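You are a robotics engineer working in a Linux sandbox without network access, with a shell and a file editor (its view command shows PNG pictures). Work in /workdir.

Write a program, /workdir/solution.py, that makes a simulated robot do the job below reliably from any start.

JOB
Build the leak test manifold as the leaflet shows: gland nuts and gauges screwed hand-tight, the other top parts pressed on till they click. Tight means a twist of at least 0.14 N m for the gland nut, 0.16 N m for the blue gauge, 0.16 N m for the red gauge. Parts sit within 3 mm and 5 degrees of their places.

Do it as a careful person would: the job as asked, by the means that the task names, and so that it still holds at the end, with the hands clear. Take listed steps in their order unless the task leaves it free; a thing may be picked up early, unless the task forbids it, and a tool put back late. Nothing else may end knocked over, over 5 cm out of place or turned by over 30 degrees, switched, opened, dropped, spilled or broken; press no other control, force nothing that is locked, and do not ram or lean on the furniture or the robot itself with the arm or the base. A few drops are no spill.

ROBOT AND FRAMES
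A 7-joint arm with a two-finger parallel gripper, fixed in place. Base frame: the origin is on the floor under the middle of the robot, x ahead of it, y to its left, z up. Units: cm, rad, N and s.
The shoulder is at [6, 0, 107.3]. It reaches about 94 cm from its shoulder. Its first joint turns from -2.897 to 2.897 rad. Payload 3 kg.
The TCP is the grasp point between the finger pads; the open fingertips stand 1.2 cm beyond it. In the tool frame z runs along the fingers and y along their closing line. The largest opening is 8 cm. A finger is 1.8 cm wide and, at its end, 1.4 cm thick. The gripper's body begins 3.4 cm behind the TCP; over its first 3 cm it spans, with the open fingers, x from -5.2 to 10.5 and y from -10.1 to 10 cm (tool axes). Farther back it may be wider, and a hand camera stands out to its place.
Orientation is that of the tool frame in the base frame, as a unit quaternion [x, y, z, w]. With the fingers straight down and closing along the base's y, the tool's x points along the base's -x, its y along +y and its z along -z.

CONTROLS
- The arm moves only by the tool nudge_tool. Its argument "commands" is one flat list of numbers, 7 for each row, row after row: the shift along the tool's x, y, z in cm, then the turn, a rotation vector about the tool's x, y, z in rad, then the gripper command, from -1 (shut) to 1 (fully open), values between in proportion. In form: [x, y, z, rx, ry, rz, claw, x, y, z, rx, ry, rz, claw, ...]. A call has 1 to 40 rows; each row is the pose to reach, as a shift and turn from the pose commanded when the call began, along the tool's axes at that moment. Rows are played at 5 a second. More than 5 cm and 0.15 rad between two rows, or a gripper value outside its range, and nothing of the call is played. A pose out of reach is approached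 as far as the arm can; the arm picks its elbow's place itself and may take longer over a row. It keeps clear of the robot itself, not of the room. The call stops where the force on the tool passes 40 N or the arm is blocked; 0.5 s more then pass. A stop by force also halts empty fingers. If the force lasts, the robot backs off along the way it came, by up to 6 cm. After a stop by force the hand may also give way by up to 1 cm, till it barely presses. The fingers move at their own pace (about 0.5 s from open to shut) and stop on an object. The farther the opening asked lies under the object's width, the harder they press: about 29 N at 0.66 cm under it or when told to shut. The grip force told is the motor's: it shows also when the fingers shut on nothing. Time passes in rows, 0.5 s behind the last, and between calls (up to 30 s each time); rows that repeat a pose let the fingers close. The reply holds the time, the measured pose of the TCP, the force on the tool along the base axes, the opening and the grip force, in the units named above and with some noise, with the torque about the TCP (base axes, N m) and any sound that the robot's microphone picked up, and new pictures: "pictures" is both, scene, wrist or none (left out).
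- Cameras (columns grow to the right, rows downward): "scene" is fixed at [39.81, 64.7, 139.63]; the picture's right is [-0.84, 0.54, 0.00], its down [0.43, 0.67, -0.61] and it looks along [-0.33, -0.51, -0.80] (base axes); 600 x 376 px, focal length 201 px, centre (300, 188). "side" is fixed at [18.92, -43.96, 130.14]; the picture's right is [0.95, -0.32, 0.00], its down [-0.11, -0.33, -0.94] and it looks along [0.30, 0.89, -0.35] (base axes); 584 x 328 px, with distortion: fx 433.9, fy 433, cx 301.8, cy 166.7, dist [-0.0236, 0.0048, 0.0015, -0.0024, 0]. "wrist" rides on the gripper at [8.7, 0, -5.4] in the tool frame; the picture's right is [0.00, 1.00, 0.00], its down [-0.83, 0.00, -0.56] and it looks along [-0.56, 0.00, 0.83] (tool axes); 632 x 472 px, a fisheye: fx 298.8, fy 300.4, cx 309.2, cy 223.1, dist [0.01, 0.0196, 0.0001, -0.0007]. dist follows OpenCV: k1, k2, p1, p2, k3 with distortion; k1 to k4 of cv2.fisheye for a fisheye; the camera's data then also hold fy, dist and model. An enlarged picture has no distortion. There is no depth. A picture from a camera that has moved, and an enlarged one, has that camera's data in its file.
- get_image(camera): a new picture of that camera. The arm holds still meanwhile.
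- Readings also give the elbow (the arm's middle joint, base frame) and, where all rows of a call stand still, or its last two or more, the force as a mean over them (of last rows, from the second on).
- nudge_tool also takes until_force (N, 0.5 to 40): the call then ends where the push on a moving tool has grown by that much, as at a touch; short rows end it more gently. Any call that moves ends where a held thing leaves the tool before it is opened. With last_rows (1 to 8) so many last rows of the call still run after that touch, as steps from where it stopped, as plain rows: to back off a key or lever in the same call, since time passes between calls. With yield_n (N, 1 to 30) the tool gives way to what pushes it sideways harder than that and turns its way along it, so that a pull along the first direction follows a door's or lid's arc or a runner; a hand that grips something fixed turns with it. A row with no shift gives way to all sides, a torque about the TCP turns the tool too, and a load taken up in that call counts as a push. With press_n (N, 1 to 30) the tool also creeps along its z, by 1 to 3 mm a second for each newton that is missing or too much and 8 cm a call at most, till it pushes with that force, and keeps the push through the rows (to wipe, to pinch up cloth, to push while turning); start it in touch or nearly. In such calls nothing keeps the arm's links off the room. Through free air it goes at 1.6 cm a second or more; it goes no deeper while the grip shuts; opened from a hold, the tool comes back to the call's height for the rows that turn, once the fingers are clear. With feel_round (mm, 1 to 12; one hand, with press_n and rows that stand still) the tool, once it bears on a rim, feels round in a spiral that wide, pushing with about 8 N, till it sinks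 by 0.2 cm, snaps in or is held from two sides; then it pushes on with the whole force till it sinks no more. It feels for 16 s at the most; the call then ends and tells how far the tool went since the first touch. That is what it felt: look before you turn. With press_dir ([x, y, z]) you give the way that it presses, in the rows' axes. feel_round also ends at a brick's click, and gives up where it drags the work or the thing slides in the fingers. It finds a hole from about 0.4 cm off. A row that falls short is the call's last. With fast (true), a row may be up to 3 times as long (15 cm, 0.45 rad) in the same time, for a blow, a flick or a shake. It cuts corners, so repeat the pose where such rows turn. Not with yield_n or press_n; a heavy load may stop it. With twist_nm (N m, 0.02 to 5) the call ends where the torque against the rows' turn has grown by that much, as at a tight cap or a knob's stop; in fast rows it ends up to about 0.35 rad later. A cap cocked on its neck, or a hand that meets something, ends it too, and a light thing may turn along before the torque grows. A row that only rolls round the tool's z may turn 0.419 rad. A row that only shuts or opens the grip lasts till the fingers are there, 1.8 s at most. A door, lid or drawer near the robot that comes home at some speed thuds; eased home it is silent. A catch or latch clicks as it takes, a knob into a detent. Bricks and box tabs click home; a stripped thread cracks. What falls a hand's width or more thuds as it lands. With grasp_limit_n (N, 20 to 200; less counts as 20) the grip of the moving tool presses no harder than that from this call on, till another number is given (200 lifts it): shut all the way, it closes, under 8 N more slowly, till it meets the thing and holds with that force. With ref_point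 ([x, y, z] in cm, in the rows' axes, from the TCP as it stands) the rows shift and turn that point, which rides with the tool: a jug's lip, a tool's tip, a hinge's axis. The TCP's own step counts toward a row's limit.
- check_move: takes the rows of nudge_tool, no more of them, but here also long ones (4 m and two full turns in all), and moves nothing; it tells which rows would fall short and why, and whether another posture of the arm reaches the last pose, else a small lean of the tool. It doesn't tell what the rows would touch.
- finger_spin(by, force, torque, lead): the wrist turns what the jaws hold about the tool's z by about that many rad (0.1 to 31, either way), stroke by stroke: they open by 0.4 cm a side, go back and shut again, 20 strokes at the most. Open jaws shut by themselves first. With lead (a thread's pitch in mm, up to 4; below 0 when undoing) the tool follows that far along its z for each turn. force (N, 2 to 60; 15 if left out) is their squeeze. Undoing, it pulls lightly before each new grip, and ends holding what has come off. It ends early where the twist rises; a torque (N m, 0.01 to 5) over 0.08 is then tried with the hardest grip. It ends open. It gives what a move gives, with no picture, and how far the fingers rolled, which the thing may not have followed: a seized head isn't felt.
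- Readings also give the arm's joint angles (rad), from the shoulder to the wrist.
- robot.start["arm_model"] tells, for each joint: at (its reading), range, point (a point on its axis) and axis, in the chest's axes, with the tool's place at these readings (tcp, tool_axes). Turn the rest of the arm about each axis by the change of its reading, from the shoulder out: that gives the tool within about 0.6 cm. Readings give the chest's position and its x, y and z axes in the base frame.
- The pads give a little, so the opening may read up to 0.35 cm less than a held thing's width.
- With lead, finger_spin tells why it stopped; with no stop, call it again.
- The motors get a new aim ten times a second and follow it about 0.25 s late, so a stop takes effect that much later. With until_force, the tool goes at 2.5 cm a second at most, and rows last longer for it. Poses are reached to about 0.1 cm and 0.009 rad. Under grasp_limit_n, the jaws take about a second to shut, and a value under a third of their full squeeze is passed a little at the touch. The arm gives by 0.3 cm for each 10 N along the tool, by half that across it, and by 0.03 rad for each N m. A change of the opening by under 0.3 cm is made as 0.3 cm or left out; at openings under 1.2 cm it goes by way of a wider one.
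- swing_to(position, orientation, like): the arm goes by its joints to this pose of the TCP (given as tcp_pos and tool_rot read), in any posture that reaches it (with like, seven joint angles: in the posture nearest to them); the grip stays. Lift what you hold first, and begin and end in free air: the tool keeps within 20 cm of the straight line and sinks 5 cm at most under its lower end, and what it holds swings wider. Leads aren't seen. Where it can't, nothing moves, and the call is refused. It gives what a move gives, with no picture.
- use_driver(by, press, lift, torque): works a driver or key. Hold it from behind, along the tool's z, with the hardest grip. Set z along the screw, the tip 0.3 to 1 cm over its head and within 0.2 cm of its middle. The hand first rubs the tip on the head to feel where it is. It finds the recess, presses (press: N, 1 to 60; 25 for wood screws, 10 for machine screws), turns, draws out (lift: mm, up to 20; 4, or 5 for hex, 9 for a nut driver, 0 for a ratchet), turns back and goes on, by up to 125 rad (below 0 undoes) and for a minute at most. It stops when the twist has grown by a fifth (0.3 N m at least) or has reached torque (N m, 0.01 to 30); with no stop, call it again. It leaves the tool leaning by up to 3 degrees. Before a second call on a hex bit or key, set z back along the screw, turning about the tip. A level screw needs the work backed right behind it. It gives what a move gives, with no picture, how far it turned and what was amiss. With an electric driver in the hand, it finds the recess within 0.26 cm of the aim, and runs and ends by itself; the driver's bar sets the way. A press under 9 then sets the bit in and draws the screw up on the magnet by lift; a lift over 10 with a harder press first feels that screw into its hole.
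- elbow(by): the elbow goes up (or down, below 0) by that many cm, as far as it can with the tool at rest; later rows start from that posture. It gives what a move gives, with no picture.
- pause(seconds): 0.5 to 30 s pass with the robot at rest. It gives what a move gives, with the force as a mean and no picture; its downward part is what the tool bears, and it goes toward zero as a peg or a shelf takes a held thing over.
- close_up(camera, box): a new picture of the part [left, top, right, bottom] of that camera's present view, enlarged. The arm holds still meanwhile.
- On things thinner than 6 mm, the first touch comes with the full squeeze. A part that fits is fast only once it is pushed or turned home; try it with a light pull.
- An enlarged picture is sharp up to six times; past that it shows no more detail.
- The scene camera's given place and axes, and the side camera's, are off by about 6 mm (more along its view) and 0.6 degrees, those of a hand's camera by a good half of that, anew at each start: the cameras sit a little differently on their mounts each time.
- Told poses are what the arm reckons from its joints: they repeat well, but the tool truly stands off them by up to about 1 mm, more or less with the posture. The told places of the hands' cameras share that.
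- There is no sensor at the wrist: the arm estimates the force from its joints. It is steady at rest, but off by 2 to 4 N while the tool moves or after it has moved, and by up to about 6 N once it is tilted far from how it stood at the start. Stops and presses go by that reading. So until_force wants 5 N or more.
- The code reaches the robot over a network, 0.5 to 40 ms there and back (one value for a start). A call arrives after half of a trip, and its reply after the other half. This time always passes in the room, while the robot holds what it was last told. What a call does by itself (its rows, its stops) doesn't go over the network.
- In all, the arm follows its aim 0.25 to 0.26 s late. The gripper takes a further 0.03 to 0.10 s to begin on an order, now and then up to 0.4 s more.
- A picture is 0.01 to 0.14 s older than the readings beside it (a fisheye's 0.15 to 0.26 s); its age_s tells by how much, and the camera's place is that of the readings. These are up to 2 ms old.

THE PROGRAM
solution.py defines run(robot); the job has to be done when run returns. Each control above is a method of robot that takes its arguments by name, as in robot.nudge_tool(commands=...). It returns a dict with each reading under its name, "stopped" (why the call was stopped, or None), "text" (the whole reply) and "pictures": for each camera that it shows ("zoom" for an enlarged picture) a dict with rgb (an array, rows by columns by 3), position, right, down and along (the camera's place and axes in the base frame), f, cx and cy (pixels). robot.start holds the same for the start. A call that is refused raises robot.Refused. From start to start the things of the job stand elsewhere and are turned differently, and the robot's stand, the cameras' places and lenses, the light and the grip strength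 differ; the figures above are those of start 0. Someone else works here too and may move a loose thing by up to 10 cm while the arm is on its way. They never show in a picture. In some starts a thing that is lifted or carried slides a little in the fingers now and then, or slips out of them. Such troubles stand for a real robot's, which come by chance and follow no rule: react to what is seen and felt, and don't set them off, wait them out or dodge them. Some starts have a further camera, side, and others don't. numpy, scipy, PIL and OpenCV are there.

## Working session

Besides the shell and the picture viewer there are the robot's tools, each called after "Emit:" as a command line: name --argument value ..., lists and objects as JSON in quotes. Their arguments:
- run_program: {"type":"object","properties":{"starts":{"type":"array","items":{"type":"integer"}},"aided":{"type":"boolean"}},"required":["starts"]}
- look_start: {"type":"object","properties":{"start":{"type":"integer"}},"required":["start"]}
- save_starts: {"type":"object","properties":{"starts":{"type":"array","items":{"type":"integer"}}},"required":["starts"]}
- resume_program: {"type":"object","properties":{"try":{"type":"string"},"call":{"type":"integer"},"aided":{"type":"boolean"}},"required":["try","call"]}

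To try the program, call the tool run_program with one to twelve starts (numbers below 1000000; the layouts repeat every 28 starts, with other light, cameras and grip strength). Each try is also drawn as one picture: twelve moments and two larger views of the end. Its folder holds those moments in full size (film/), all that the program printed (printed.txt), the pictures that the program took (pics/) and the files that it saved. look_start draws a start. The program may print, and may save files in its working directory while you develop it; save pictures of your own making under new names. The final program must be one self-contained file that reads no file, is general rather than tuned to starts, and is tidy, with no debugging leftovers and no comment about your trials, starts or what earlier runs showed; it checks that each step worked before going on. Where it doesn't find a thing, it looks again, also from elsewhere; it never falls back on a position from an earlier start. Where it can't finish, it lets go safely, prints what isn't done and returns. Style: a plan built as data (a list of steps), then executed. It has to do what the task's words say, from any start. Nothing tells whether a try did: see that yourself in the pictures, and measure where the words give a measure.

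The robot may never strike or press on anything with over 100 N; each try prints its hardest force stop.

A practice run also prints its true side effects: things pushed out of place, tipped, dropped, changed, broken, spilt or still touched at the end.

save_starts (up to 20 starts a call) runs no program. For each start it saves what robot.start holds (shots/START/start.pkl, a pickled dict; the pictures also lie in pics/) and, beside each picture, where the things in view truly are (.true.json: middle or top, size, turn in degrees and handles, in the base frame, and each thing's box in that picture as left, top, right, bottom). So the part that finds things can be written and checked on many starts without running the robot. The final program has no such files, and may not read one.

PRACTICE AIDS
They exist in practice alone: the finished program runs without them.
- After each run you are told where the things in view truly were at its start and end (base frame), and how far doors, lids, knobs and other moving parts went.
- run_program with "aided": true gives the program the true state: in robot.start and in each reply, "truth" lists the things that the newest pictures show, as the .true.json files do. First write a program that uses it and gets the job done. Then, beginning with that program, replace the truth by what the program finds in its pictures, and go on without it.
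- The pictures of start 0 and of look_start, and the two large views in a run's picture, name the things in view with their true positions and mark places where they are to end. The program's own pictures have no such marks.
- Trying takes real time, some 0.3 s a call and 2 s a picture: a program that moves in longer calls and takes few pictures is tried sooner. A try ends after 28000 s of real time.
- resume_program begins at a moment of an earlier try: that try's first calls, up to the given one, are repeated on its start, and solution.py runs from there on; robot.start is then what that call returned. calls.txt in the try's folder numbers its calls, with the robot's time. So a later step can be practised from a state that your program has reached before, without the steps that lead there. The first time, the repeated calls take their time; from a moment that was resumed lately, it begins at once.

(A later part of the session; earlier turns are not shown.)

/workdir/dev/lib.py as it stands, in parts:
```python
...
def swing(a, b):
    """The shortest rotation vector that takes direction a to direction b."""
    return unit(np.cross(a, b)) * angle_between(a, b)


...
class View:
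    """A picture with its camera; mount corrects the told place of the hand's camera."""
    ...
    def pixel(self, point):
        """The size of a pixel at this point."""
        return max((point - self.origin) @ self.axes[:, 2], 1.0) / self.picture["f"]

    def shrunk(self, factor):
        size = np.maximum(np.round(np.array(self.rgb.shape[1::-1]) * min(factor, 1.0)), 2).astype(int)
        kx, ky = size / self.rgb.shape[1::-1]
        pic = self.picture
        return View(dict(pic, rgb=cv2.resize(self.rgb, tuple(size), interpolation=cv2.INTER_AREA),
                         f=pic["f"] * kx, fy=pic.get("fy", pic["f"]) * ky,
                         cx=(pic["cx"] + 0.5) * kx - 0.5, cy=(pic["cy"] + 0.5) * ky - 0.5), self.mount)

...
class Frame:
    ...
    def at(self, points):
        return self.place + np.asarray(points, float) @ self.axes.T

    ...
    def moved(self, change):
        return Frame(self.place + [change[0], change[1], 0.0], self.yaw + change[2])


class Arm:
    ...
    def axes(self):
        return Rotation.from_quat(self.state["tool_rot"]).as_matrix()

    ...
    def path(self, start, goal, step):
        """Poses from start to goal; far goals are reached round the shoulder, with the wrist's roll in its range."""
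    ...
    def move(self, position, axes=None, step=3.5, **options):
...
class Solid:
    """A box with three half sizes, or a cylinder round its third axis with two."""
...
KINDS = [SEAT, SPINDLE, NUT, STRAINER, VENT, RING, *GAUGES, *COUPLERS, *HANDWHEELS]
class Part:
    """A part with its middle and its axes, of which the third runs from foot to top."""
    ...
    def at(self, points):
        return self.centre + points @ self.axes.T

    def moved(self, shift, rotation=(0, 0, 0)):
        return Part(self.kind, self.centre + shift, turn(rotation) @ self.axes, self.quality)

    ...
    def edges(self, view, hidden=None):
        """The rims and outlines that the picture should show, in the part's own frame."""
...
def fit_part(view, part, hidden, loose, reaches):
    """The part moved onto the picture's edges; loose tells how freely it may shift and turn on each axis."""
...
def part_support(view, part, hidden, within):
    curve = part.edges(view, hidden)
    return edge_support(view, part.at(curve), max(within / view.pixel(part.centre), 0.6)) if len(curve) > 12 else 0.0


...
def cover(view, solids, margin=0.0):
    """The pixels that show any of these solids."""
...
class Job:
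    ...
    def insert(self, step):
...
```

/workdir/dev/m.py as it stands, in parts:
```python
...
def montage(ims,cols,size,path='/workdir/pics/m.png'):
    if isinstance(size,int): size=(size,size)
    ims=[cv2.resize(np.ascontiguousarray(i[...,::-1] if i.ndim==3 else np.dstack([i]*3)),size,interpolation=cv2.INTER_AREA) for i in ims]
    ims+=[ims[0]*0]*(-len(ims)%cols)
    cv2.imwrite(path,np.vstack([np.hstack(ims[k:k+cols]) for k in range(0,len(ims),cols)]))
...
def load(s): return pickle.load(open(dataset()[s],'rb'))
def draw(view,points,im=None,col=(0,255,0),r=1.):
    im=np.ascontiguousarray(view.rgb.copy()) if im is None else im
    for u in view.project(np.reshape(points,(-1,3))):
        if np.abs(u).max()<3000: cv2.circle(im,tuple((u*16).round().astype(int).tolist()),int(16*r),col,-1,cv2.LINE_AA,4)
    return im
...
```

```bash
cd /workdir && cat dev/p8_plan.py; head -150 runs/020_start0/log.txt | cut -c1-220
```

```text
PAD = 0.25
PLAY = 1.2
SPINS = np.array([turn(UP * k * np.pi / 12) for k in range(24)])
ROLLS = np.array([turn(UP * np.radians(half + angle)) for half in (0, 180)
                  for angle in (-60, -35, -20, -10, -5, 0, 5, 10, 20, 35, 60, 90)])
Grip = namedtuple("Grip", "met held width opening pitch cost")
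Transfer = namedtuple("Transfer", "grip position axes goals cost")


@lru_cache
def grips(kind):
    """The ways to take a kind of part across its axis; pitch 0 is from the top.

    Each has the part in the tool frame, as the fingers meet it and as they hold it.
    """
    found = []
    for pitch in np.radians(np.arange(-180, 180, 7.5)):
        axes = hand_down(0.0, pitch)
        for low, high, radius in kind.waists:
            line = UP * (np.linspace(low, high, 40)[:, None] - kind.height / 2)
            for height in np.arange(high + 0.35, low - 0.4, -0.15 if high - low < 1.5 else -0.3):
                for aside in (0.0, 0.2, 0.4, 0.55, 0.7)[:5 if abs(np.sin(pitch)) > 0.3 else 1]:
                    tcp = np.array([aside * np.sign(pitch), 0.0, height - kind.height / 2]) - PAD * axes[:, 2]
                    depths = 0.9 - np.abs((line - tcp) @ axes - PAD * UP).max(1)
                    length = np.mean(depths > 0) * (high - low)
                    held = Part(kind, np.zeros(3), np.eye(3)).in_tool(tcp, axes)
                    if length > 0.55 and depths.max() > 0.28 and (
                            radius > kind.radius - 0.1 or gap_to(held.solids, fingers(2 * radius + 0.3)).min() > 0.1):
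                        off_middle = abs(height - 0.65 * kind.height)
                        cost = max(1.3 - length, 0) + max(0.7 - depths.max(), 0) + 0.1 * off_middle + 0.5 * abs(pitch)
                        found.append(Grip(held, held, 2 * radius, 2 * radius + PLAY, pitch, cost))
    return found


@lru_cache
def shifting_grips(kind):
    """The same and rougher ways, which serve to shift a part: off its middle, askew and end to end."""
    found = list(grips(kind))
    for grip in grips(kind):
        if abs(grip.pitch) < 0.01:
            found += [grip._replace(met=held, held=held, cost=grip.cost + 1.0)
                      for held in (grip.held.moved([aside, 0.0, 0.0]) for aside in (-0.3, 0.3))]
        elif abs(abs(grip.pitch) - np.pi / 2) < 0.3 and abs(grip.held.centre[0]) < 0.4:
            found += [grip._replace(met=grip.held.carried(np.zeros(3), turn(skew * UP)), cost=grip.cost + 2 * abs(skew),
                                    opening=min(grip.opening + 3.5 * abs(skew), 8.0))
                      for skew in (-0.52, -0.26, 0.26, 0.52)]
    for depth, aside, way, skew in product((0.25, 0.4, 0.55, 0.7), (-0.4, 0.0, 0.4), (-1, 1), (-0.26, -0.13, 0, 0.13, 0.26)):
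        held = Part(kind, [aside, 0.0, depth], turn([way * np.pi / 2, 0.0, 0.0]))
        found.append(Grip(held.moved(0.0, skew * UP), held, kind.height, kind.height + PLAY + 2 * abs(skew), np.pi / 2,
                          1.8 + depth + abs(aside) + 3 * abs(skew)))
    return found


class Planner:
    """Chooses poses and ways that the arm can take without touching anything."""

    def __init__(self, arm, bench):
        self.arm, self.bench = arm, bench

    def tool_poses(self, holds, parts):
        """For each hold, the poses of the tool that put its part at these places, with any spin about its axis."""
        frames = np.concatenate([self.bench.manifold.axes @ SPINS if part.tilt < 0.1
                                 else axes_along(part.axes[:, 2]) @ ROLLS for part in parts])
        centres = np.repeat([part.centre for part in parts], len(SPINS), axis=0)
        axes = frames @ np.array([held.axes.T for held in holds])[:, None]
        return centres - dot(axes, np.array([held.centre for held in holds])[:, None, None]), axes

    def stance(self, positions, axes, opening):
        """The cost of the hand's lean; infinite where it leans too far or comes down on the ground."""
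        up, lean = axes[..., 2, :], np.arccos(np.clip(-axes[..., 2, 2], -1, 1))
        tips = TIP * up[..., 2] - 0.9 * np.abs(up[..., 0]) - (opening / 2 + 1.4) * np.abs(up[..., 1]) - 0.1
        body = (np.stack([up[..., 0], -np.abs(up[..., 1]), up[..., 2]], -1) @ HAND_CORNERS.T).min(-1) - 0.3
        ground = np.where(self.bench.mat.inside(positions) > -1.5, MAT, BENCH)
        return np.where((lean < 1.15) & (positions[..., 2] + np.minimum(tips, body) > ground), 0.6 * lean ** 2, np.inf)

    def room(self, positions, axes, solids):
        """How far the hand's body and the arm keep from these solids and the ground."""
        pose, z = self.arm.posture(positions, axes), axes[:, :, 2]
        solids = solids + self.bench.ground
        links = [(positions - back * z, radius) for back, radius in ((14, 5.0), (20, 6.0), (27, 7.0))]
        links += [(pose["wrist"] + share * (pose["elbow"] - pose["wrist"]), 7.0) for share in (0, 0.2, 0.4, 0.7, 1)]
        gaps = gap_to(solids, np.array([centres for centres, _ in links]), 10.0).T - [radius for _, radius in links]
        return np.minimum(gaps.min(1), gap_to(solids, placed(HAND_BODY, positions, axes), 2.0).min(1))

    def clear_poses(self, positions, axes, openings, solids, costs):
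        """Yields cost and index of the poses that are in reach and can be come down to, roughly the best first."""
        fit = np.flatnonzero(np.isfinite(costs))
        costs = costs[fit] + self.arm.strain(positions[fit], axes[fit])
        order = np.argsort(costs)[:np.isfinite(costs).sum()]
        for first in range(0, len(order), 48):
            some, cost = fit[order[first:first + 48]], costs[order[first:first + 48]]
            points = placed(fingers(np.broadcast_to(openings, len(axes))[some]), positions[some], axes[some])
            gaps = gap_to(solids, np.stack([points, points + 1.2 * UP]), 1.5).min((0, 2))
            some, cost = some[gaps > 0.08], (cost + 1.5 * (1 - gaps / 1.5) ** 4)[gaps > 0.08]
            if len(some):
                gaps = self.room(positions[some], axes[some], solids)
                yield from sorted(zip((cost + (2.0 - gaps) ** 2 / 2)[gaps > 0.3], some[gaps > 0.3]))

    def placing(self, held, goals, opening, solids, like, slack=0.0):
        """Cost and pose of the tool that best puts the held part at one of the goals, turned much like these axes."""
        positions, axes = (values[0] for values in self.tool_poses([held], goals))
        costs = self.stance(positions + slack * UP, axes, opening) + 0.15 * turn_size(axes, like)
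        costs -= np.repeat([goal.quality for goal in goals], len(SPINS))
        for cost, k in self.clear_poses(positions + slack * UP, axes, opening, solids, costs):
            return cost, positions[k], axes[k]
        return None

    def transfer(self, part, goals, options, but=None, tries=6):
        """The best of these grips that can take the part where it is and leave it at one of the goals."""
        solids, openings = self.bench.things(but or part), np.array([[grip.opening] for grip in options])
        positions, axes = self.tool_poses([grip.met for grip in options], [part])
        costs = self.stance(positions, axes, openings) + 3 * np.abs(axes[..., 2, 1])
        later = self.stance(*self.tool_poses([grip.held for grip in options], goals[:2]), openings).min(1)
        costs += (later + [grip.cost for grip in options])[:, None]
        moves, tried = [], set()
        for cost, index in self.clear_poses(positions.reshape(-1, 3), axes.reshape(-1, 3, 3),
                                            np.repeat(openings, len(SPINS)), solids, costs.ravel()):
            k, spin = divmod(index, len(SPINS))
            if k not in tried:
                tried.add(k)
                place = self.placing(options[k].held, goals, options[k].width + PLAY, solids, axes[k, spin])
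                if place:
                    moves.append(Transfer(options[k], positions[k, spin], axes[k, spin], goals,
                                          cost - later[k] + place[0]))
            if len(moves) == tries or len(tried) > 6 * tries:
                break
        return min(moves, key=lambda move: move.cost, default=None)

    def fitting(self, part, goal):
        """A transfer straight to the goal, with the part held from the top."""
        return self.transfer(part, [goal], [grip for grip in grips(part.kind) if abs(grip.pitch) < 0.01])

    def regrasping(self, part):
        """A transfer that stands the part up at a free spot, or else lays it where it can be stood up from."""
        kind, spots = part.kind, self.free_spots(part)
        if not spots:
            return None
        standing = self.standing(kind, spots)
        move = self.transfer(part, standing, shifting_grips(kind))
        if move and move.cost < 5.0 or part.tilt < 1.0:
            return move
        turning = [grip for grip in grips(kind) if 0.55 < abs(grip.pitch) < 1.15]
        onward = [(self.transfer(goal, standing, turning, part, 1), goal) for goal in self.lying(kind, spots)]
        lying = [Part(kind, goal.centre, goal.axes, -then.cost) for then, goal in onward
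                 if then and (move is None or then.cost < move.cost - 2.0)]
        return lying and self.transfer(part, lying, shifting_grips(kind)) or move

    def free_spots(self, part, count=6):
        """Roomy places on the mat where a part can be taken from straight above, each with its cost."""
        bench = self.bench
        grid = ground_grid(bench.mat.centre, 34.0, 1.0, MAT + 0.7).reshape(-1, 3)
        grid = grid[bench.mat.inside(grid) > part.kind.size + 1.0]
        room = gap_to(bench.things(but=part), grid, 9.0) - part.kind.radius
        room = np.minimum(room, bench.inland(grid) - 3.0)
        walls = gap_to([bench.block, bench.leaflet], grid + 3 * UP, 12.0)
        strain = np.min([self.arm.strain(grid + 2 * UP, hand_down(yaw)) for yaw in (0, 2, 4)], 0)
        costs = np.maximum(5.0 - room, 0) ** 2 / 4 + (12.0 - walls) / 10 + 3 * strain
        costs += 0.01 * np.linalg.norm(grid - part.centre, axis=1) + np.where(room < 1.5, np.inf, 0.0)
        spots = []
        while len(spots) < count and np.isfinite(costs.min()):
            spots.append((grid[costs.argmin()] - 0.7 * UP, costs.min()))
            costs[np.linalg.norm(grid - spots[-1][0], axis=1) < 6.0] = np.inf
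        return spots

    @staticmethod
    def standing(kind, spots):
        """Goals with a part upright at these spots, set down or let drop a little; their quality ranks them."""
        return [Part(kind, spot + UP * (kind.height / 2 + drop), np.eye(3), -cost - 6 * drop)
                for spot, cost in spots for drop in ((0.0, 0.35) if kind.height < 1.5 else (0.0,))]

    @staticmethod
    def lying(kind, spots):
        """Goals with a part on its side at the best of these spots."""
        return [Part(kind, spot + UP * kind.radius, axes_along(heading(yaw)), -cost)
                for spot, cost in spots[:3] for yaw in np.arange(8) * np.pi / 4]

    def route(self, start, goal, load):
        """The poses to go through from start to goal: up, across and down, as low as is clear for the load's points."""
        solids = self.bench.things()
        lowest = min(start[0][2], goal[0][2])
        for height in lowest + np.array([0.0, 2.0, 4.0, 6.0, 9.0, 12.0, 16.0, 21.0, 27.0]):
            first, last = ((np.r_[p[:2], max(p[2], height)], r) for p, r in (start, goal))
            positions, axes = (np.array(values) for values in zip(*self.arm.path(first, last, 1.0)))
            pose = self.arm.posture(positions, axes)
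            if (pose["stretch"].min() > 0.5 and pose["span"].min() > 20
                    and pose["bend"].max() < 2.4 and pose["forward"].min() > -0.3
                    and gap_to(solids + self.bench.ground, placed(load, positions, axes), 1.0).min() > 0.9
                    and self.room(positions, axes, solids).min() > 1.2):
                return [first, last, goal]
        return None

    def hubs(self):
        """Easy poses high over the mat, to pass through where there is no direct way."""
        places = [self.bench.at(u, -12, height) for height in (BENCH + 18, BENCH + 28) for u in (0, -15, 15)]
        return [(place, hand_down(np.arctan2(*(place - self.arm.shoulder)[1::-1]) + 0.8)) for place in places]

    def vantage(self, points, distances, slant, yaws=np.arange(24) * np.pi / 12, but=None, shun=()):
        """The best pose for the hand's camera to see these points, from about this far off the vertical."""
        arm, middle, solids = self.arm, points.mean(0), self.bench.things()
        ways = [(0.0, 0.0)] + [(tilt, k * np.pi / 4) for tilt in (0.15, 0.3, 0.45, 0.6) for k in range(8)]
        eyes = np.array([middle + far * (np.cos(tilt) * UP + np.sin(tilt) * heading(side))
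                         for far in distances for tilt, side in ways])
        costs = np.array([abs(far - distances[0]) / 8 + 4 * abs(tilt - slant) for far in distances for tilt, _ in ways])
        if but is not None:
            targets = np.vstack([solid.skin()[::4] for solid in but.solids])
            rays = targets + np.linspace(0, 0.6, 25)[:, None, None, None] * (eyes[:, None] - targets)
            costs += 12 * (gap_to(self.bench.things(but), rays, 0.5).min(0) < 0.3).mean(1)
        for eye in shun:
            costs += 3 * (angle_between(eyes - middle, eye - middle) < 0.4)
        turns = np.array([hand_down(yaw, lean) for yaw in yaws for lean in (-0.2, 0.0, 0.2, 0.4, 0.6)])
        positions = (eyes[:, None] - turns @ arm.camera_at).reshape(-1, 3)
        axes = np.tile(turns, (len(eyes), 1, 1))
        seen = ((points - eyes[:, None])[:, None] @ (turns @ arm.camera_axes)).reshape(len(axes), -1, 3)
        across, down = (np.arctan2(seen[..., k], seen[..., 2]) for k in (0, 1))
        outside = np.max([np.abs(across) - 0.85, down - 0.17, -0.62 - down, 0 * down], (0, 2))
        costs = np.repeat(costs, len(turns)) + 15 * outside + 0.3 * np.abs(across.mean(1))
        costs += arm.strain(positions, axes) + 0.3 * turn_size(axes, arm.axes) + 0.5 * np.abs(axes[:, 2, 0])
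        order = np.argsort(costs)[:np.isfinite(costs).sum()]
        for first in range(0, len(order), 100):
            some = order[first:first + 100]
            tips = gap_to(solids + self.bench.ground, placed(fingers(8.0)[::3], positions[some], axes[some])).min(1)
            clear = some[np.minimum(tips, self.room(positions[some], axes[some], solids)) > 1.9]
            if len(clear):
                return positions[clear[0]], axes[clear[0]]
        return None
bearings [-0.34  0.14 -0.33 -0.    0.01 -0.02] [59.37 37.02 88.6 ] 4.715551106922392 19 [] shoulder [ 36.84 -53.49  18.69]
== valve seat (-9.0, -2.8) call 21 clock 30.7 real 42
  inspect valve seat (array([ -3.1, -17.2]), np.float64(84.8), 'tilt 2 q0.85') moved [ 0.07  0.03 -0.  ] err (array([-0.07, -0.07, -0.  ]), 0)
  pick pitch 0 lean 0 cost 0.9 w 1.40 held [0.   0.   0.75]  [42.13 40.03 85.55]
     #26 nudge {'until_force': 10.0} [42.15, 40.01, 85.53] F [-0.1, -0.6, -0.5] w 2.61  
     #27 nudge {'grasp_limit_n': 40} [42.14, 40.01, 85.53] F [-0.1, -0.6, -0.6] w 1.33  
  insert
     #32 nudge {'until_force': 10.0} [56.55, 46.01, 91.04] F [-1.3, -1.2, 0.6] w 1.33  
     #36 nudge {'until_force': 7.0} [56.63, 45.97, 90.48] F [-0.7, -1.8, 4.9] w 1.33  
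== valve seat (0.0, -2.8) call 38 clock 73.3 real 69
  inspect valve seat (array([  1.6, -20.5]), np.float64(84.8), 'tilt 2 q0.84') moved [ 0.03 -0.08  0.  ] err (array([-0.03, -0.15, -0.  ]), 0)
  pick pitch 0 lean 0 cost 0.9 w 1.40 held [0.   0.   0.75]  [38.87 35.35 85.55]
     #42 nudge {'until_force': 10.0} [38.86, 35.32, 85.55] F [-0.4, -0.7, 1.9] w 2.5  
     #43 nudge {'grasp_limit_n': 40} [38.86, 35.32, 85.56] F [-0.4, -0.7, 1.8] w 1.29  
  insert
     #47 nudge {'until_force': 10.0} [56.59, 37.03, 91.1] F [-1.1, -1.2, 0.2] w 1.29  
     #48 nudge {'until_force': 7.0} [56.65, 37.01, 90.51] F [0.2, -1.7, 2.8] w 1.29  
== valve seat (9.0, -2.8) call 50 clock 89.4 real 83
  inspect valve seat (array([  7.4, -20.2]), np.float64(84.8), 'tilt 2 q0.85') moved [-0.03 -0.01  0.  ] err (array([-0.09, -0.14, -0.  ]), 0)
  pick pitch 0 lean 0 cost 1.0 w 1.40 held [0.   0.   0.75]  [39.21 29.56 85.55]
     #54 nudge {'until_force': 10.0} [39.3, 29.55, 85.58] F [-0.5, -1.4, 0.4] w 2.5  
     #58 nudge {'grasp_limit_n': 40} [39.21, 29.51, 85.6] F [-0.8, -0.1, 0.1] w 1.25  
  insert
     #63 nudge {'until_force': 10.0} [56.55, 28.0, 91.12] F [-1.9, -1.1, -0.1] w 1.25  
     #67 nudge {'until_force': 7.0} [56.66, 28.03, 90.53] F [-1.4, -0.4, 4.3] w 1.25  
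== valve spindle (-9.0, -2.8) call 69 clock 111.7 real 103
  inspect valve spindle (array([-14.4, -18.5]), np.float64(85.9), 'tilt 0 q0.44') moved [ 0.02 -0.04  0.  ] err (array([-0.16, -0.07,  0.  ]), 0)
  pick pitch 0 lean 0 cost 0.3 w 0.78 held [0.  0.  1.6]  [40.84 51.33 87.5 ]
     #73 nudge {'until_force': 10.0} [40.89, 51.31, 87.47] F [-0.2, -1.1, -0.4] w 1.95  
     #77 nudge {'grasp_limit_n': 40} [40.88, 51.32, 87.49] F [-0.7, -0.9, 0.6] w 0.7  
  insert
     #81 nudge {'until_force': 10.0} [56.59, 45.92, 93.11] F [-0.6, -0.4, 0.2] w 0.7  
     #85 nudge {'until_force': 7.0} [56.66, 46.02, 91.28] F [-1.8, -2.2, 4.0] w 0.7  
== valve spindle (0.0, -2.8) call 87 clock 135.9 real 121
  inspect valve spindle (array([ 14. , -18.1]), np.float64(85.9), 'tilt 0 q0.43') moved [ 0.03 -0.    0.  ] err (array([-0.11, -0.07,  0.  ]), 0)
  pick pitch 0 lean 0 cost 0.3 w 0.78 held [0.  0.  1.6]  [41.29 22.93 87.5 ]
     #91 nudge {'until_force': 10.0} [41.33, 22.97, 87.48] F [0.7, -1.7, 0.4] w 1.91  
     #93 nudge {'grasp_limit_n': 40} [41.29, 22.92, 87.48] F [-0.5, -1.5, 0.8] w 0.7  
  insert
     #97 nudge {'until_force': 10.0} [56.56, 36.99, 93.02] F [0.5, -1.1, 0.2] w 0.7  
     #98 nudge {'until_force': 7.0} [56.61, 36.99, 91.2] F [-0.6, -0.8, 4.6] w 0.7  
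== valve spindle (9.0, -2.8) call 100 clock 156.2 real 138
  inspect valve spindle (array([  6.7, -16.3]), np.float64(85.9), 'tilt 1 q0.49') moved [-0.    0.01 -0.  ] err (array([-0.13,  0.  ,  0.  ]), 0)
  pick pitch 0 lean 0 cost 0.3 w 0.78 held [0.  0.  1.6]  [43.07 30.3  87.5 ]
     #104 nudge {'until_force': 10.0} [43.06, 30.33, 87.54] F [0.1, 0.5, 0.4] w 1.91  
     #108 nudge {'grasp_limit_n': 40} [43.08, 30.27, 87.55] F [0.0, -0.9, 1.9] w 0.7  
  insert
     #113 nudge {'until_force': 10.0} [56.6, 28.04, 93.08] F [-1.3, -1.4, 1.5] w 0.7  
     #117 nudge {'until_force': 7.0} [56.61, 28.0, 91.35] F [-0.3, -0.9, 4.8] w 0.7  
== gland nut (-9.0, -2.8) call 119 clock 180.4 real 155
  inspect gland nut (array([ 14.5, -13.2]), np.float64(84.88), 'tilt 0 q0.74') moved [ 0.07 -0.   -0.  ] err (array([-0.  , -0.05, -0.02]), 0)
  pick pitch 0 lean 0 cost 0.3 w 2.90 held [0.  0.  0.7]  [46.2  22.45 85.58]
     #123 nudge {'until_force': 10.0} [46.21, 22.45, 85.59] F [-1.4, -0.6, 0.4] w 4.1  
     #124 nudge {'grasp_limit_n': 40} [46.2, 22.45, 85.6] F [-1.6, -0.5, 0.6] w 2.85  
  insert
     #129 nudge {'until_force': 10.0} [56.6, 45.99, 93.24] F [1.1, 0.2, 1.1] w 2.85  
     #131 nudge {'until_force': 7.0} [56.58, 45.97, 90.38] F [-0.7, -1.2, 3.8] w 2.77  
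  screw
     #136 finge {'by': 25, 'lead': 1.5, 'torque': 0.25} [56.66, 46.0, 90.59] F [-0.5, -1.6, -0.2] w 4.25  {'fingers rolled': 17.453, 'strokes': 7}
     #137 finge {'by': 25, 'lead': 1.5, 'torque': 0.25} [56.64, 45.97, 90.58] F [-1.1, -1.0, -0.5] w 3.94 the twist at the wrist rose to the torque asked for {'fingers rolled': 1.501, 'strokes': 3}
== gland nut (0.0, -2.8) call 138 clock 289.1 real 246
  inspect gland nut (array([-18. , -12.4]), np.float64(84.88), 'tilt 0 q0.76') moved [ 0.15  0.01 -0.01] err (array([-0.07, -0.06, -0.02]), 0)
  pick pitch 0 lean 0 cost 0.3 w 2.90 held [0.  0.  0.7]  [46.93 54.94 85.58]
     #143 nudge {'until_force': 10.0} [47.03, 54.91, 85.63] F [-0.6, -0.6, 0.2] w 3.94  
     #145 nudge {'grasp_limit_n': 40} [46.92, 54.92, 85.58] F [0.0, -0.6, 1.0] w 2.57  
  insert
     #150 nudge {'until_force': 10.0} [56.67, 37.03, 93.17] F [-0.6, -1.6, 1.0] w 2.57  
     #154 nudge {'until_force': 7.0} [56.65, 36.99, 90.48] F [-1.4, -1.3, 1.5] w 2.57 stopped in row 21: the force on the tool changed by as much as was asked; the commanded po 
  screw
     #158 finge {'by': 25, 'lead': 1.5, 'torque': 0.25} [56.66, 37.03, 90.62] F [-0.3, -1.1, 0.0] w 4.1  {'fingers rolled': 10.158, 'strokes': 8}
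     #159 finge {'by': 25, 'lead': 1.5, 'torque': 0.25} [56.66, 36.97, 90.35] F [0.6, -1.3, 0.6] w 4.1 the twist at the wrist rose to the torque asked for {'fingers rolled': 8.238, 'strokes': 5}
== gland nut (9.0, -2.8) call 160 clock 437.0 real 372
  inspect gland nut (array([  7.3, -11.5]), np.float64(84.89), 'tilt 0 q0.78') moved [ 0.09 -0.07  0.  ] err (array([ 0.05, -0.11, -0.01]), 0)
  pick pitch 0 lean 0 cost 0.3 w 2.90 held [0.  0.  0.7]  [47.85 29.69 85.59]
     #165 nudge {'until_force': 10.0} [47.82, 29.69, 85.57] F [1.2, -1.2, 1.7] w 4.1  
     #166 nudge {'grasp_limit_n': 40} [47.81, 29.71, 85.56] F [0.7, 0.3, 1.1] w 2.54  
  insert
     #171 nudge {'until_force': 10.0} [56.52, 28.09, 93.22] F [-0.1, -2.0, 0.7] w 2.54  
     #175 nudge {'until_force': 7.0} [56.66, 28.06, 91.92] F [0.2, -0.4, 1.6] w 2.54 stopped in row 12: the force on the tool changed by as much as was asked; the commanded po 
     #176 nudge {'press_n': 8, 'feel_round': 3.5} [56.42, 27.97, 90.42] F [0.2, -1.7, 1.5] w 2.54 stopped in row 3: it sank and bears again, or is held from two sides; the commanded pose i {'the tool went since the first
     #177 nudge {'until_force': 7.0} [56.42, 27.97, 90.42] F [-1.2, -2.6, 5.7] w 2.54  
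  screw
     #181 finge {'by': 25, 'lead': 1.5, 'torque': 0.25} [56.69, 28.01, 90.63] F [0.2, -0.1, 0.8] w 4.06  {'fingers rolled': 17.628, 'strokes': 7}
     #182 finge {'by': 25, 'lead': 1.5, 'torque': 0.25} [56.66, 27.99, 90.6] F [-0.1, -1.3, 1.0] w 4.02 the twist at the wrist rose to the torque asked for {'fingers rolled': 1.117, 'strokes': 3}
== gauze strainer (0.0, 2.8) call 183 clock 552.0 real 464
  inspect gauze strainer (array([ -9.5, -12.7]), np.float64(85.3), 'tilt 0 q0.55') moved [ 0.04 -0.04 -0.  ] err (array([-0.09,  0.01, -0.  ]), 0)
  pick pitch 0 lean 0 cost 0.6 w 1.80 held [0.  0.  0.8]  [46.61 46.51 86.1 ]
     #188 nudge {'until_force': 10.0} [46.63, 46.48, 86.13] F [-0.7, 0.1, 0.3] w 3.0  
     #190 nudge {'grasp_limit_n': 40} [46.63, 46.48, 86.12] F [-0.6, -0.3, 0.2] w 1.68  
  insert
     #196 nudge {'until_force': 10.0} [62.18, 37.05, 91.35] F [-0.6, -0.6, 1.5] w 1.68  
     #200 nudge {'until_force': 7.0} [62.2, 37.04, 90.29] F [-0.9, -1.5, 3.4] w 1.68  
== safety vent (4.5, -2.8) call 202 clock 575.3 real 479
  inspect safety vent (array([17.8,  1.8]), np.float64(84.96), 'tilt 88 q0.68') moved [ 0.11 -0.06  0.01] err (array([-0.09, -0.01,  0.06]), 90)
  pick pitch -75 lean 13 cost 6.8 w 1.60 held [0.39 0.   0.92] rough [61.6  18.74 85.77]
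     #206 nudge {'until_force': 10.0} [61.57, 18.78, 85.79] F [1.2, -1.3, 0.6] w 4.6  
     #210 nudge {'grasp_limit_n': 40} [61.58, 18.71, 85.78] F [1.0, -1.9, 1.2] w 1.6  
  set_down
     #217 nudge {'until_force': 10.0} [42.22, 43.02, 86.38] F [-1.5, -0.5, 0.8] w 1.6  
     #221 nudge {'until_force': 7.0} [42.18, 42.96, 85.72] F [-0.2, -1.0, 3.6] w 1.6  
  inspect safety vent (array([ -5.9, -16.8]), np.float64(84.96), 'tilt 87 q0.68') moved [-0.29 -0.05  0.04] err (array([-0.07,  0.01, -0.04]), 90)
  pick pitch 59 lean 27 cost 2.7 w 1.60 held [-0.98  0.    1.45]  [40.98 42.89 85.78]
     #228 nudge {'until_force': 10.0} [40.97, 42.93, 85.78] F [-1.3, -0.8, -0.1] w 2.77  
     #231 nudge {'grasp_limit_n': 40} [40.96, 42.89, 85.82] F [-1.8, -0.2, -0.4] w 1.36  
  set_down
     #236 nudge {'until_force': 10.0} [42.61, 43.83, 88.25] F [-4.4, 0.6, 0.7] w 1.33  
     #240 nudge {'until_force': 7.0} [42.6, 43.8, 87.65] F [-2.7, 0.5, 1.9] w 1.33 stopped in row 7: the force on the tool changed by as much as was asked; the commanded pos 
  inspect safety vent (array([ -6.1, -16.5]), np.float64(86.06), 'tilt 0 q0.88') moved [ 0.02 -0.    0.01] err (array([-0.07, -0.08,  0.06]), 0)
  pick pitch 0 lean 0 cost 0.1 w 1.60 held [0.  0.  1.1]  [42.83 43.02 87.16]
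     #246 nudge {'until_force': 10.0} [42.79, 43.01, 87.18] F [-1.2, -1.6, 1.7] w 2.85  
     #249 nudge {'grasp_limit_n': 40} [42.85, 43.04, 87.17] F [-0.6, -0.2, 1.5] w 1.4  
  insert
     #254 nudge {'until_force': 10.0} [56.62, 32.53, 91.93] F [0.6, -0.4, -0.6] w 1.4  
     #258 nudge {'until_force': 7.0} [56.7, 32.54, 90.78] F [-0.8, -2.4, 5.5] w 1.4  
  press
     #265 nudge {'until_force': 7.0} [56.68, 32.51, 92.64] F [-1.4, -1.3, 1.0] w 0.0 stopped in row 8: the force on the tool changed by as much as was asked; the commanded pos 
     #266 nudge {'press_n': 30} [56.68, 32.5, 92.51] F [-6.6, -7.0, 28.4] w 0.0  {'heard': 'snap'}
  recover
  scan
  scan
  scan
  scan
  scan
  scan
  scan
  scan
  scan
  scan
  scan
  scan
  recover
  scan
  scan
  scan
  scan
  scan
  scan
  scan
  scan
  scan
  scan
  scan
  scan
  recover
  scan
  scan
  scan
     #325 elbow {'by': 10} [40.47, 15.05, 111.79] F [-1.7, -2.2, -0.1] w 0.0  {'out of reach, approached as far as the arm can': 'row 1'}
  scan
  scan
```

```bash
cd /workdir && cat runs/020_start0/printed.txt | cut -c1-200; sed -n 260,272p runs/020_start0/calls.txt | cut -c1-400; ls runs/020_start0 runs/020_start0/film; cat dev/x.py | head -80; cat dev/m.py
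```

```text
safety vent: the arm fell short
safety vent: no safety vent to be seen
safety vent: no safety vent to be seen
safety vent: no safety vent to be seen
safety vent: no safety vent to be seen
safety vent: no safety vent to be seen
not done: safety vent
260 668.7 s nudge_tool
261 670.0 s nudge_tool
262 670.9 s nudge_tool
263 671.8 s nudge_tool
264 672.8 s nudge_tool
265 674.8 s nudge_tool
266 677.7 s nudge_tool
267 679.0 s nudge_tool
268 680.2 s nudge_tool
269 683.1 s nudge_tool
270 683.1 s close_up
271 689.2 s nudge_tool
272 689.2 s close_up
runs/020_start0:
calls.txt
film
film.png
log.txt
pics
printed.txt
shots.pkl
solution.py

runs/020_start0/film:
00_0s.png
01_27s.png
02_67s.png
03_91s.png
04_116s.png
05_146s.png
06_182s.png
07_288s.png
08_463s.png
09_622s.png
10_774s.png
11_923s.png

import pickle, time
LOG = open('log.txt', 'w')
def log(*a): print(*a, file=LOG, flush=True)
STD = {'stopped','text','clock','tcp_pos','tool_rot','ft_force','ft_torque','width','grip_force','joint angles','elbow','chest position','chest axes','pictures','truth',"joints allow a turn about the tool's z of"}
def st(a, tag=''):
    s = a.state
    log(tag, s['clock'], s['tcp_pos'], 'F', s['ft_force'], 'T', s['ft_torque'], 'w', s['width'], s['grip_force'], (s['stopped'] or '')[:70], {k: v for k, v in s.items() if k not in STD and 'stopped' not in k and k != 'mean force'} or '')
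M0 = np.array([59.41, 36.99, 88.4]); MR = turn([0, 0, -1.572])
def man(u, v, w=0): return M0 + MR @ [u, v, w]
def exact(a, p, R):
    a.move(p, R, rest=1)
    for _ in range(3):
        if np.linalg.norm(a.position - p) < .025: break
        a.move(p, R, rest=1)
def jaws(a, w, **k):
    a.opening = w; a.nudge([[0] * 6] * 2, **k)
def over(a, p, R, z=95):
    a.move([*a.position[:2], max(z, a.position[2])]); a.move([p[0], p[1], z], R)
def pick(a, xy, z, R, w, f=30):
    a.opening = w; over(a, xy, R); exact(a, np.array([*xy, z]), R); jaws(a, 0, grasp_limit_n=f); st(a, 'grip')
SH = []
def shot(a, p, h=2.):
    SH.append(a.zoom(p + np.array([[-h, -h, -h], [h, h, h], [h, -h, 0], [-h, h, 0]])).rgb)
    ims = [cv2.resize(i[..., ::-1], (400, 400), interpolation=cv2.INTER_AREA) for i in SH]
    ims += [ims[0] * 0] * (-len(ims) % 4)
    cv2.imwrite('shots.png', np.vstack([np.hstack(ims[k:k + 4]) for k in range(0, len(ims), 4)]))
def truth(robot, name):
    for t in robot.get_image(camera='wrist')['truth']:
        if name in t['name']: log('   ', t['name'], t['centre'], t['yaw'], t['tilt'], t['foot_top_z'])
def start(robot, n=0):
    resumed = 'scene' not in robot.start['pictures']
    if resumed: robot.start = pickle.load(open(f'/workdir/shots/{n}/start.pkl', 'rb'))
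    a = Arm(robot); a.mount = np.array([-0.3015,-0.0808,-0.143,-0.0089,0.004,-0.0138])
    if resumed: a.state = robot.pause(seconds=.5); a.opening = a.state['width'] if a.state['grip_force'] < 5 else 0
    return a
import cv2,numpy as np
def montage(ims,cols,size,path='/workdir/pics/m.png'):
    if isinstance(size,int): size=(size,size)
    ims=[cv2.resize(np.ascontiguousarray(i[...,::-1] if i.ndim==3 else np.dstack([i]*3)),size,interpolation=cv2.INTER_AREA) for i in ims]
    ims+=[ims[0]*0]*(-len(ims)%cols)
    cv2.imwrite(path,np.vstack([np.hstack(ims[k:k+cols]) for k in range(0,len(ims),cols)]))
import pickle,glob,re
def dataset():
    out={}
    for f in sorted(glob.glob('/workdir/runs/01[5-7]_start*/data.pkl')): out[int(re.search(r'start(\d+)',f).group(1))]=f
    return dict(sorted(out.items()))
def load(s): return pickle.load(open(dataset()[s],'rb'))
def draw(view,points,im=None,col=(0,255,0),r=1.):
    im=np.ascontiguousarray(view.rgb.copy()) if im is None else im
    for u in view.project(np.reshape(points,(-1,3))):
        if np.abs(u).max()<3000: cv2.circle(im,tuple((u*16).round().astype(int).tolist()),int(16*r),col,-1,cv2.LINE_AA,4)
    return im
def arm_of(s):
    import lib
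    class R: start=pickle.load(open(f'/workdir/shots/{s}/start.pkl','rb'))
    return lib.Arm(R)
def tool_of(a,pic):
    R=np.array([pic[k] for k in ('right','down','along')]).T@a.camera_axes.T
    return np.array(pic['position'])-R@a.camera_at,R
```

Emit:
look_start --start 0

```text
clock: 0.0
tcp_pos: [6.79, 37.81, 119.02]
tool_rot: [0.004, 1.0, -0.002, -0.002]
ft_force: [0.0, 0.0, 0.0]
ft_torque: [0.0, 0.0, 0.0]
width: 8.0
grip_force: 0.0
joint angles: [1.21, -0.595, 0.262, 2.316, 0.152, 1.412, 1.412]
elbow: [0.1, -9.7, 137.9]
chest position: [-0.0, 0.01, 107.29]
chest axes: [[1.0, 0.0, 0.0], [0.0, 1.0, 0.0], [0.0, 0.0, 1.0]]
pictures: runs/021_start0/pics/000_scene.png, runs/021_start0/pics/000_wrist.png, runs/021_start0/pics/000_side.png
```

View /workdir/runs/021_start0/pics/000_side.png

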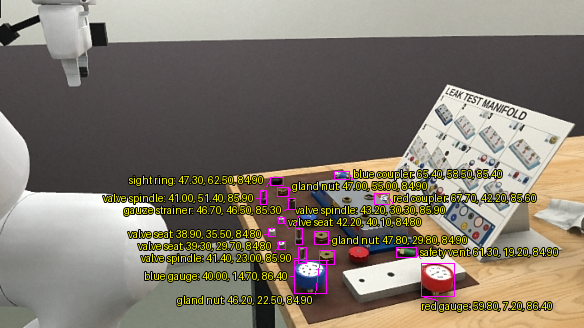

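```bash
cd /workdir && ls pics | head -50; cat > /tmp/a.py <<'E'
import sys; sys.path.insert(0,'/workdir/dev')
import pickle,cv2,numpy as np
from m import *
d=pickle.load(open('/workdir/runs/020_start0/shots.pkl','rb'))
S=[s for s in d['shots'] if 'held' in s]
print(len(S),[ (s['call'],s['held'][0]) for s in S])
ims=[cv2.imdecode(s['pic']['rgb'],1) for s in S]
print([i.shape for i in ims])
montage(ims,5,300)
E
rm -f pics/m.png; python3 /tmp/a.py
```

```text
leaf0.png
leaf1.png
leaf2.png
m.png
13 [(31, 'valve seat'), (46, 'valve seat'), (62, 'valve seat'), (80, 'valve spindle'), (96, 'valve spindle'), (112, 'valve spindle'), (128, 'gland nut'), (149, 'gland nut'), (170, 'gland nut'), (195, 'gauze strainer'), (216, 'safety vent'), (235, 'safety vent'), (253, 'safety vent')]
[(632, 632, 3), (632, 632, 3), (632, 632, 3), (632, 632, 3), (632, 632, 3), (632, 632, 3), (632, 632, 3), (632, 632, 3), (632, 632, 3), (632, 632, 3), (632, 632, 3), (632, 632, 3), (632, 632, 3)]
```

View /workdir/pics/m.png

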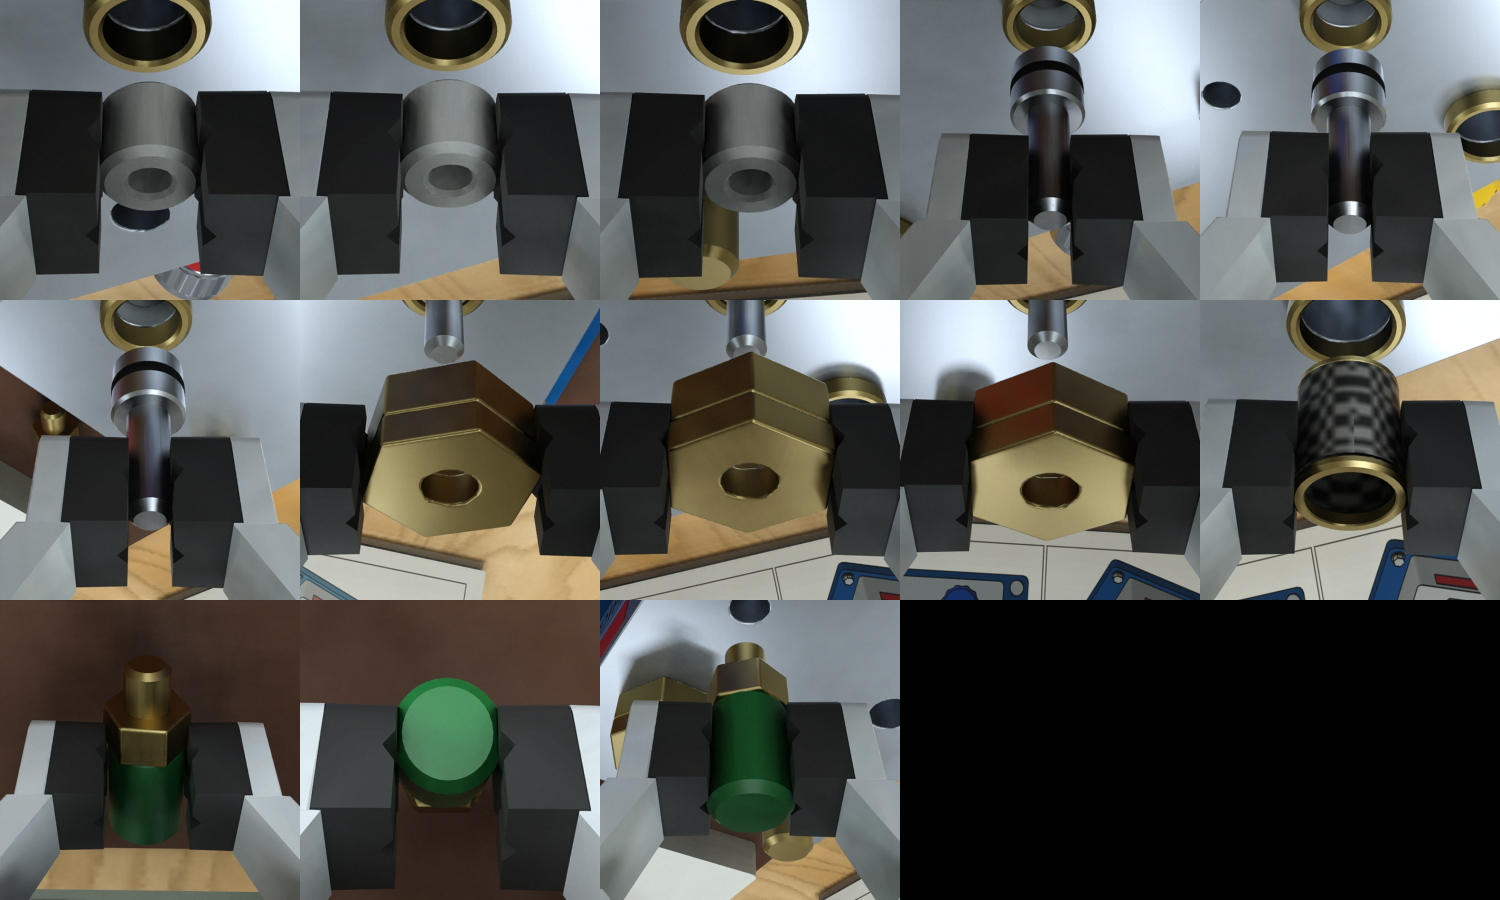

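```bash
cd /workdir
cat > dev/t24.py <<'E'
import sys; sys.path.insert(0,'/workdir/dev')
from lib import *
from m import *
import time
np.set_printoptions(precision=3,suppress=True,linewidth=200)
d=pickle.load(open(sys.argv[1],'rb'))
K={k.name:k for k in KINDS}
def tool_view(s):
    pic=dict(s['pic'],rgb=cv2.imdecode(s['pic']['rgb'],1)); p,R=s['tcp']
    return View(dict(pic,position=(np.array(pic['position'])-p)@R,**{k:np.array(pic[k])@R for k in('right','down','along')}),s['mount'])
ims=[]
for s in d['shots']:
    if 'held' not in s: continue
    t=time.time()
    v=tool_view(s); held=Part(K[s['held'][0]],*s['held'][1:])
    v=v.shrunk(v.pixel(held.centre)*70)
    w=s['width']+.15
    pads=[Solid([0,side*(w/2+1.3),-1.0],np.eye(3),(0.9,1.3,2.15)) for side in(-1,1)]
    hidden=cover(v,pads,0.03)
    if held.kind.hexagonal.any():
        held=max((held.moved(0.,sp*held.axes[:,2]) for sp in np.arange(12)*np.pi/36),key=lambda p:part_support(v,p,hidden,.08))
    out=[]
    for loose in ([.3,.1,.01,.01,.01,.3],[.3,.1,.3,.01,.01,.3],[.3,.1,.3,.02,.3,.3]):
        f=fit_part(v,held,hidden,np.array(loose),(.2,.1,.05))
        out.append((f.centre-held.centre,round(float(np.degrees(swing(held.axes[:,2],f.axes[:,2])[1])),1),round(part_support(v,f,hidden,.025),2)))
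    print(held.kind.name[-7:],*[x for o in out for x in o],'%.1f'%(time.time()-t))
    ims.append(draw(v,f.at(f.edges(v,hidden)[:,0]),r=.8))
montage(ims,5,300)
E
rm -f pics/m.png; cd dev; python3 t24.py ../runs/020_start0/shots.pkl
```

```text
ve seat [ 0.025  0.033 -0.   ] -0.2 0.68 [ 0.116  0.031 -0.065] -0.2 0.65 [-0.628  0.051  0.418] -4.1 0.82 0.1
ve seat [ 0.043  0.009 -0.   ] 0.1 0.66 [ 0.118  0.007 -0.053] 0.1 0.7 [-0.093  0.018  0.083] -2.7 0.63 0.1
ve seat [-0.099  0.029 -0.001] -0.0 0.68 [ 0.125  0.019 -0.158] -0.0 0.68 [-0.661  0.038  0.359] -5.0 0.74 0.1
spindle [ 0.069 -0.006 -0.003] 0.5 0.54 [ 0.182 -0.016 -0.101] -0.6 0.57 [-0.041  0.002  0.098] 4.1 0.59 0.1
spindle [-0.012  0.04  -0.003] 4.2 0.62 [ 0.177  0.031 -0.179] -0.2 0.53 [ 0.075  0.034 -0.079] 3.2 0.57 0.1
spindle [ 0.048  0.003 -0.001] 2.8 0.61 [ 0.22  -0.006 -0.153] -0.4 0.57 [-0.013 -0.002  0.052] 3.7 0.61 0.1
and nut [-0.119  0.036  0.005] -0.2 0.8 [-0.194  0.047  0.056] -0.3 0.79 [-0.196  0.047  0.057] -0.4 0.8 0.1
and nut [ 0.04  -0.001  0.004] 0.7 0.73 [-0.207 -0.001  0.162] -0.0 0.86 [-0.212  0.004  0.164] -0.2 0.82 0.1
and nut [-0.205  0.061  0.003] -0.0 0.63 [-0.413  0.053  0.138] -0.7 0.74 [-0.433  0.054  0.151] -0.8 0.72 0.1
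trainer [-0.095  0.025  0.002] -2.0 0.63 [-0.3    0.038  0.199] -0.1 0.68 [-0.119  0.028  0.017] -2.3 0.66 0.1
ty vent [-0.055 -0.02  -0.004] -0.1 0.26 [ 0.501 -0.011 -0.532] -0.6 0.3 [ 0.25   0.004 -0.354] -3.4 0.34 0.1
ty vent [ 0.074 -0.047 -0.017] -0.1 0.8 [ 0.139 -0.005 -0.096] -0.8 0.79 [ 0.139  0.002 -0.121] -1.4 0.81 0.1
ty vent [-0.079  0.007  0.003] -1.3 0.7 [-0.101  0.006  0.021] -1.2 0.73 [-0.093  0.006  0.013] -1.3 0.73 0.1
```

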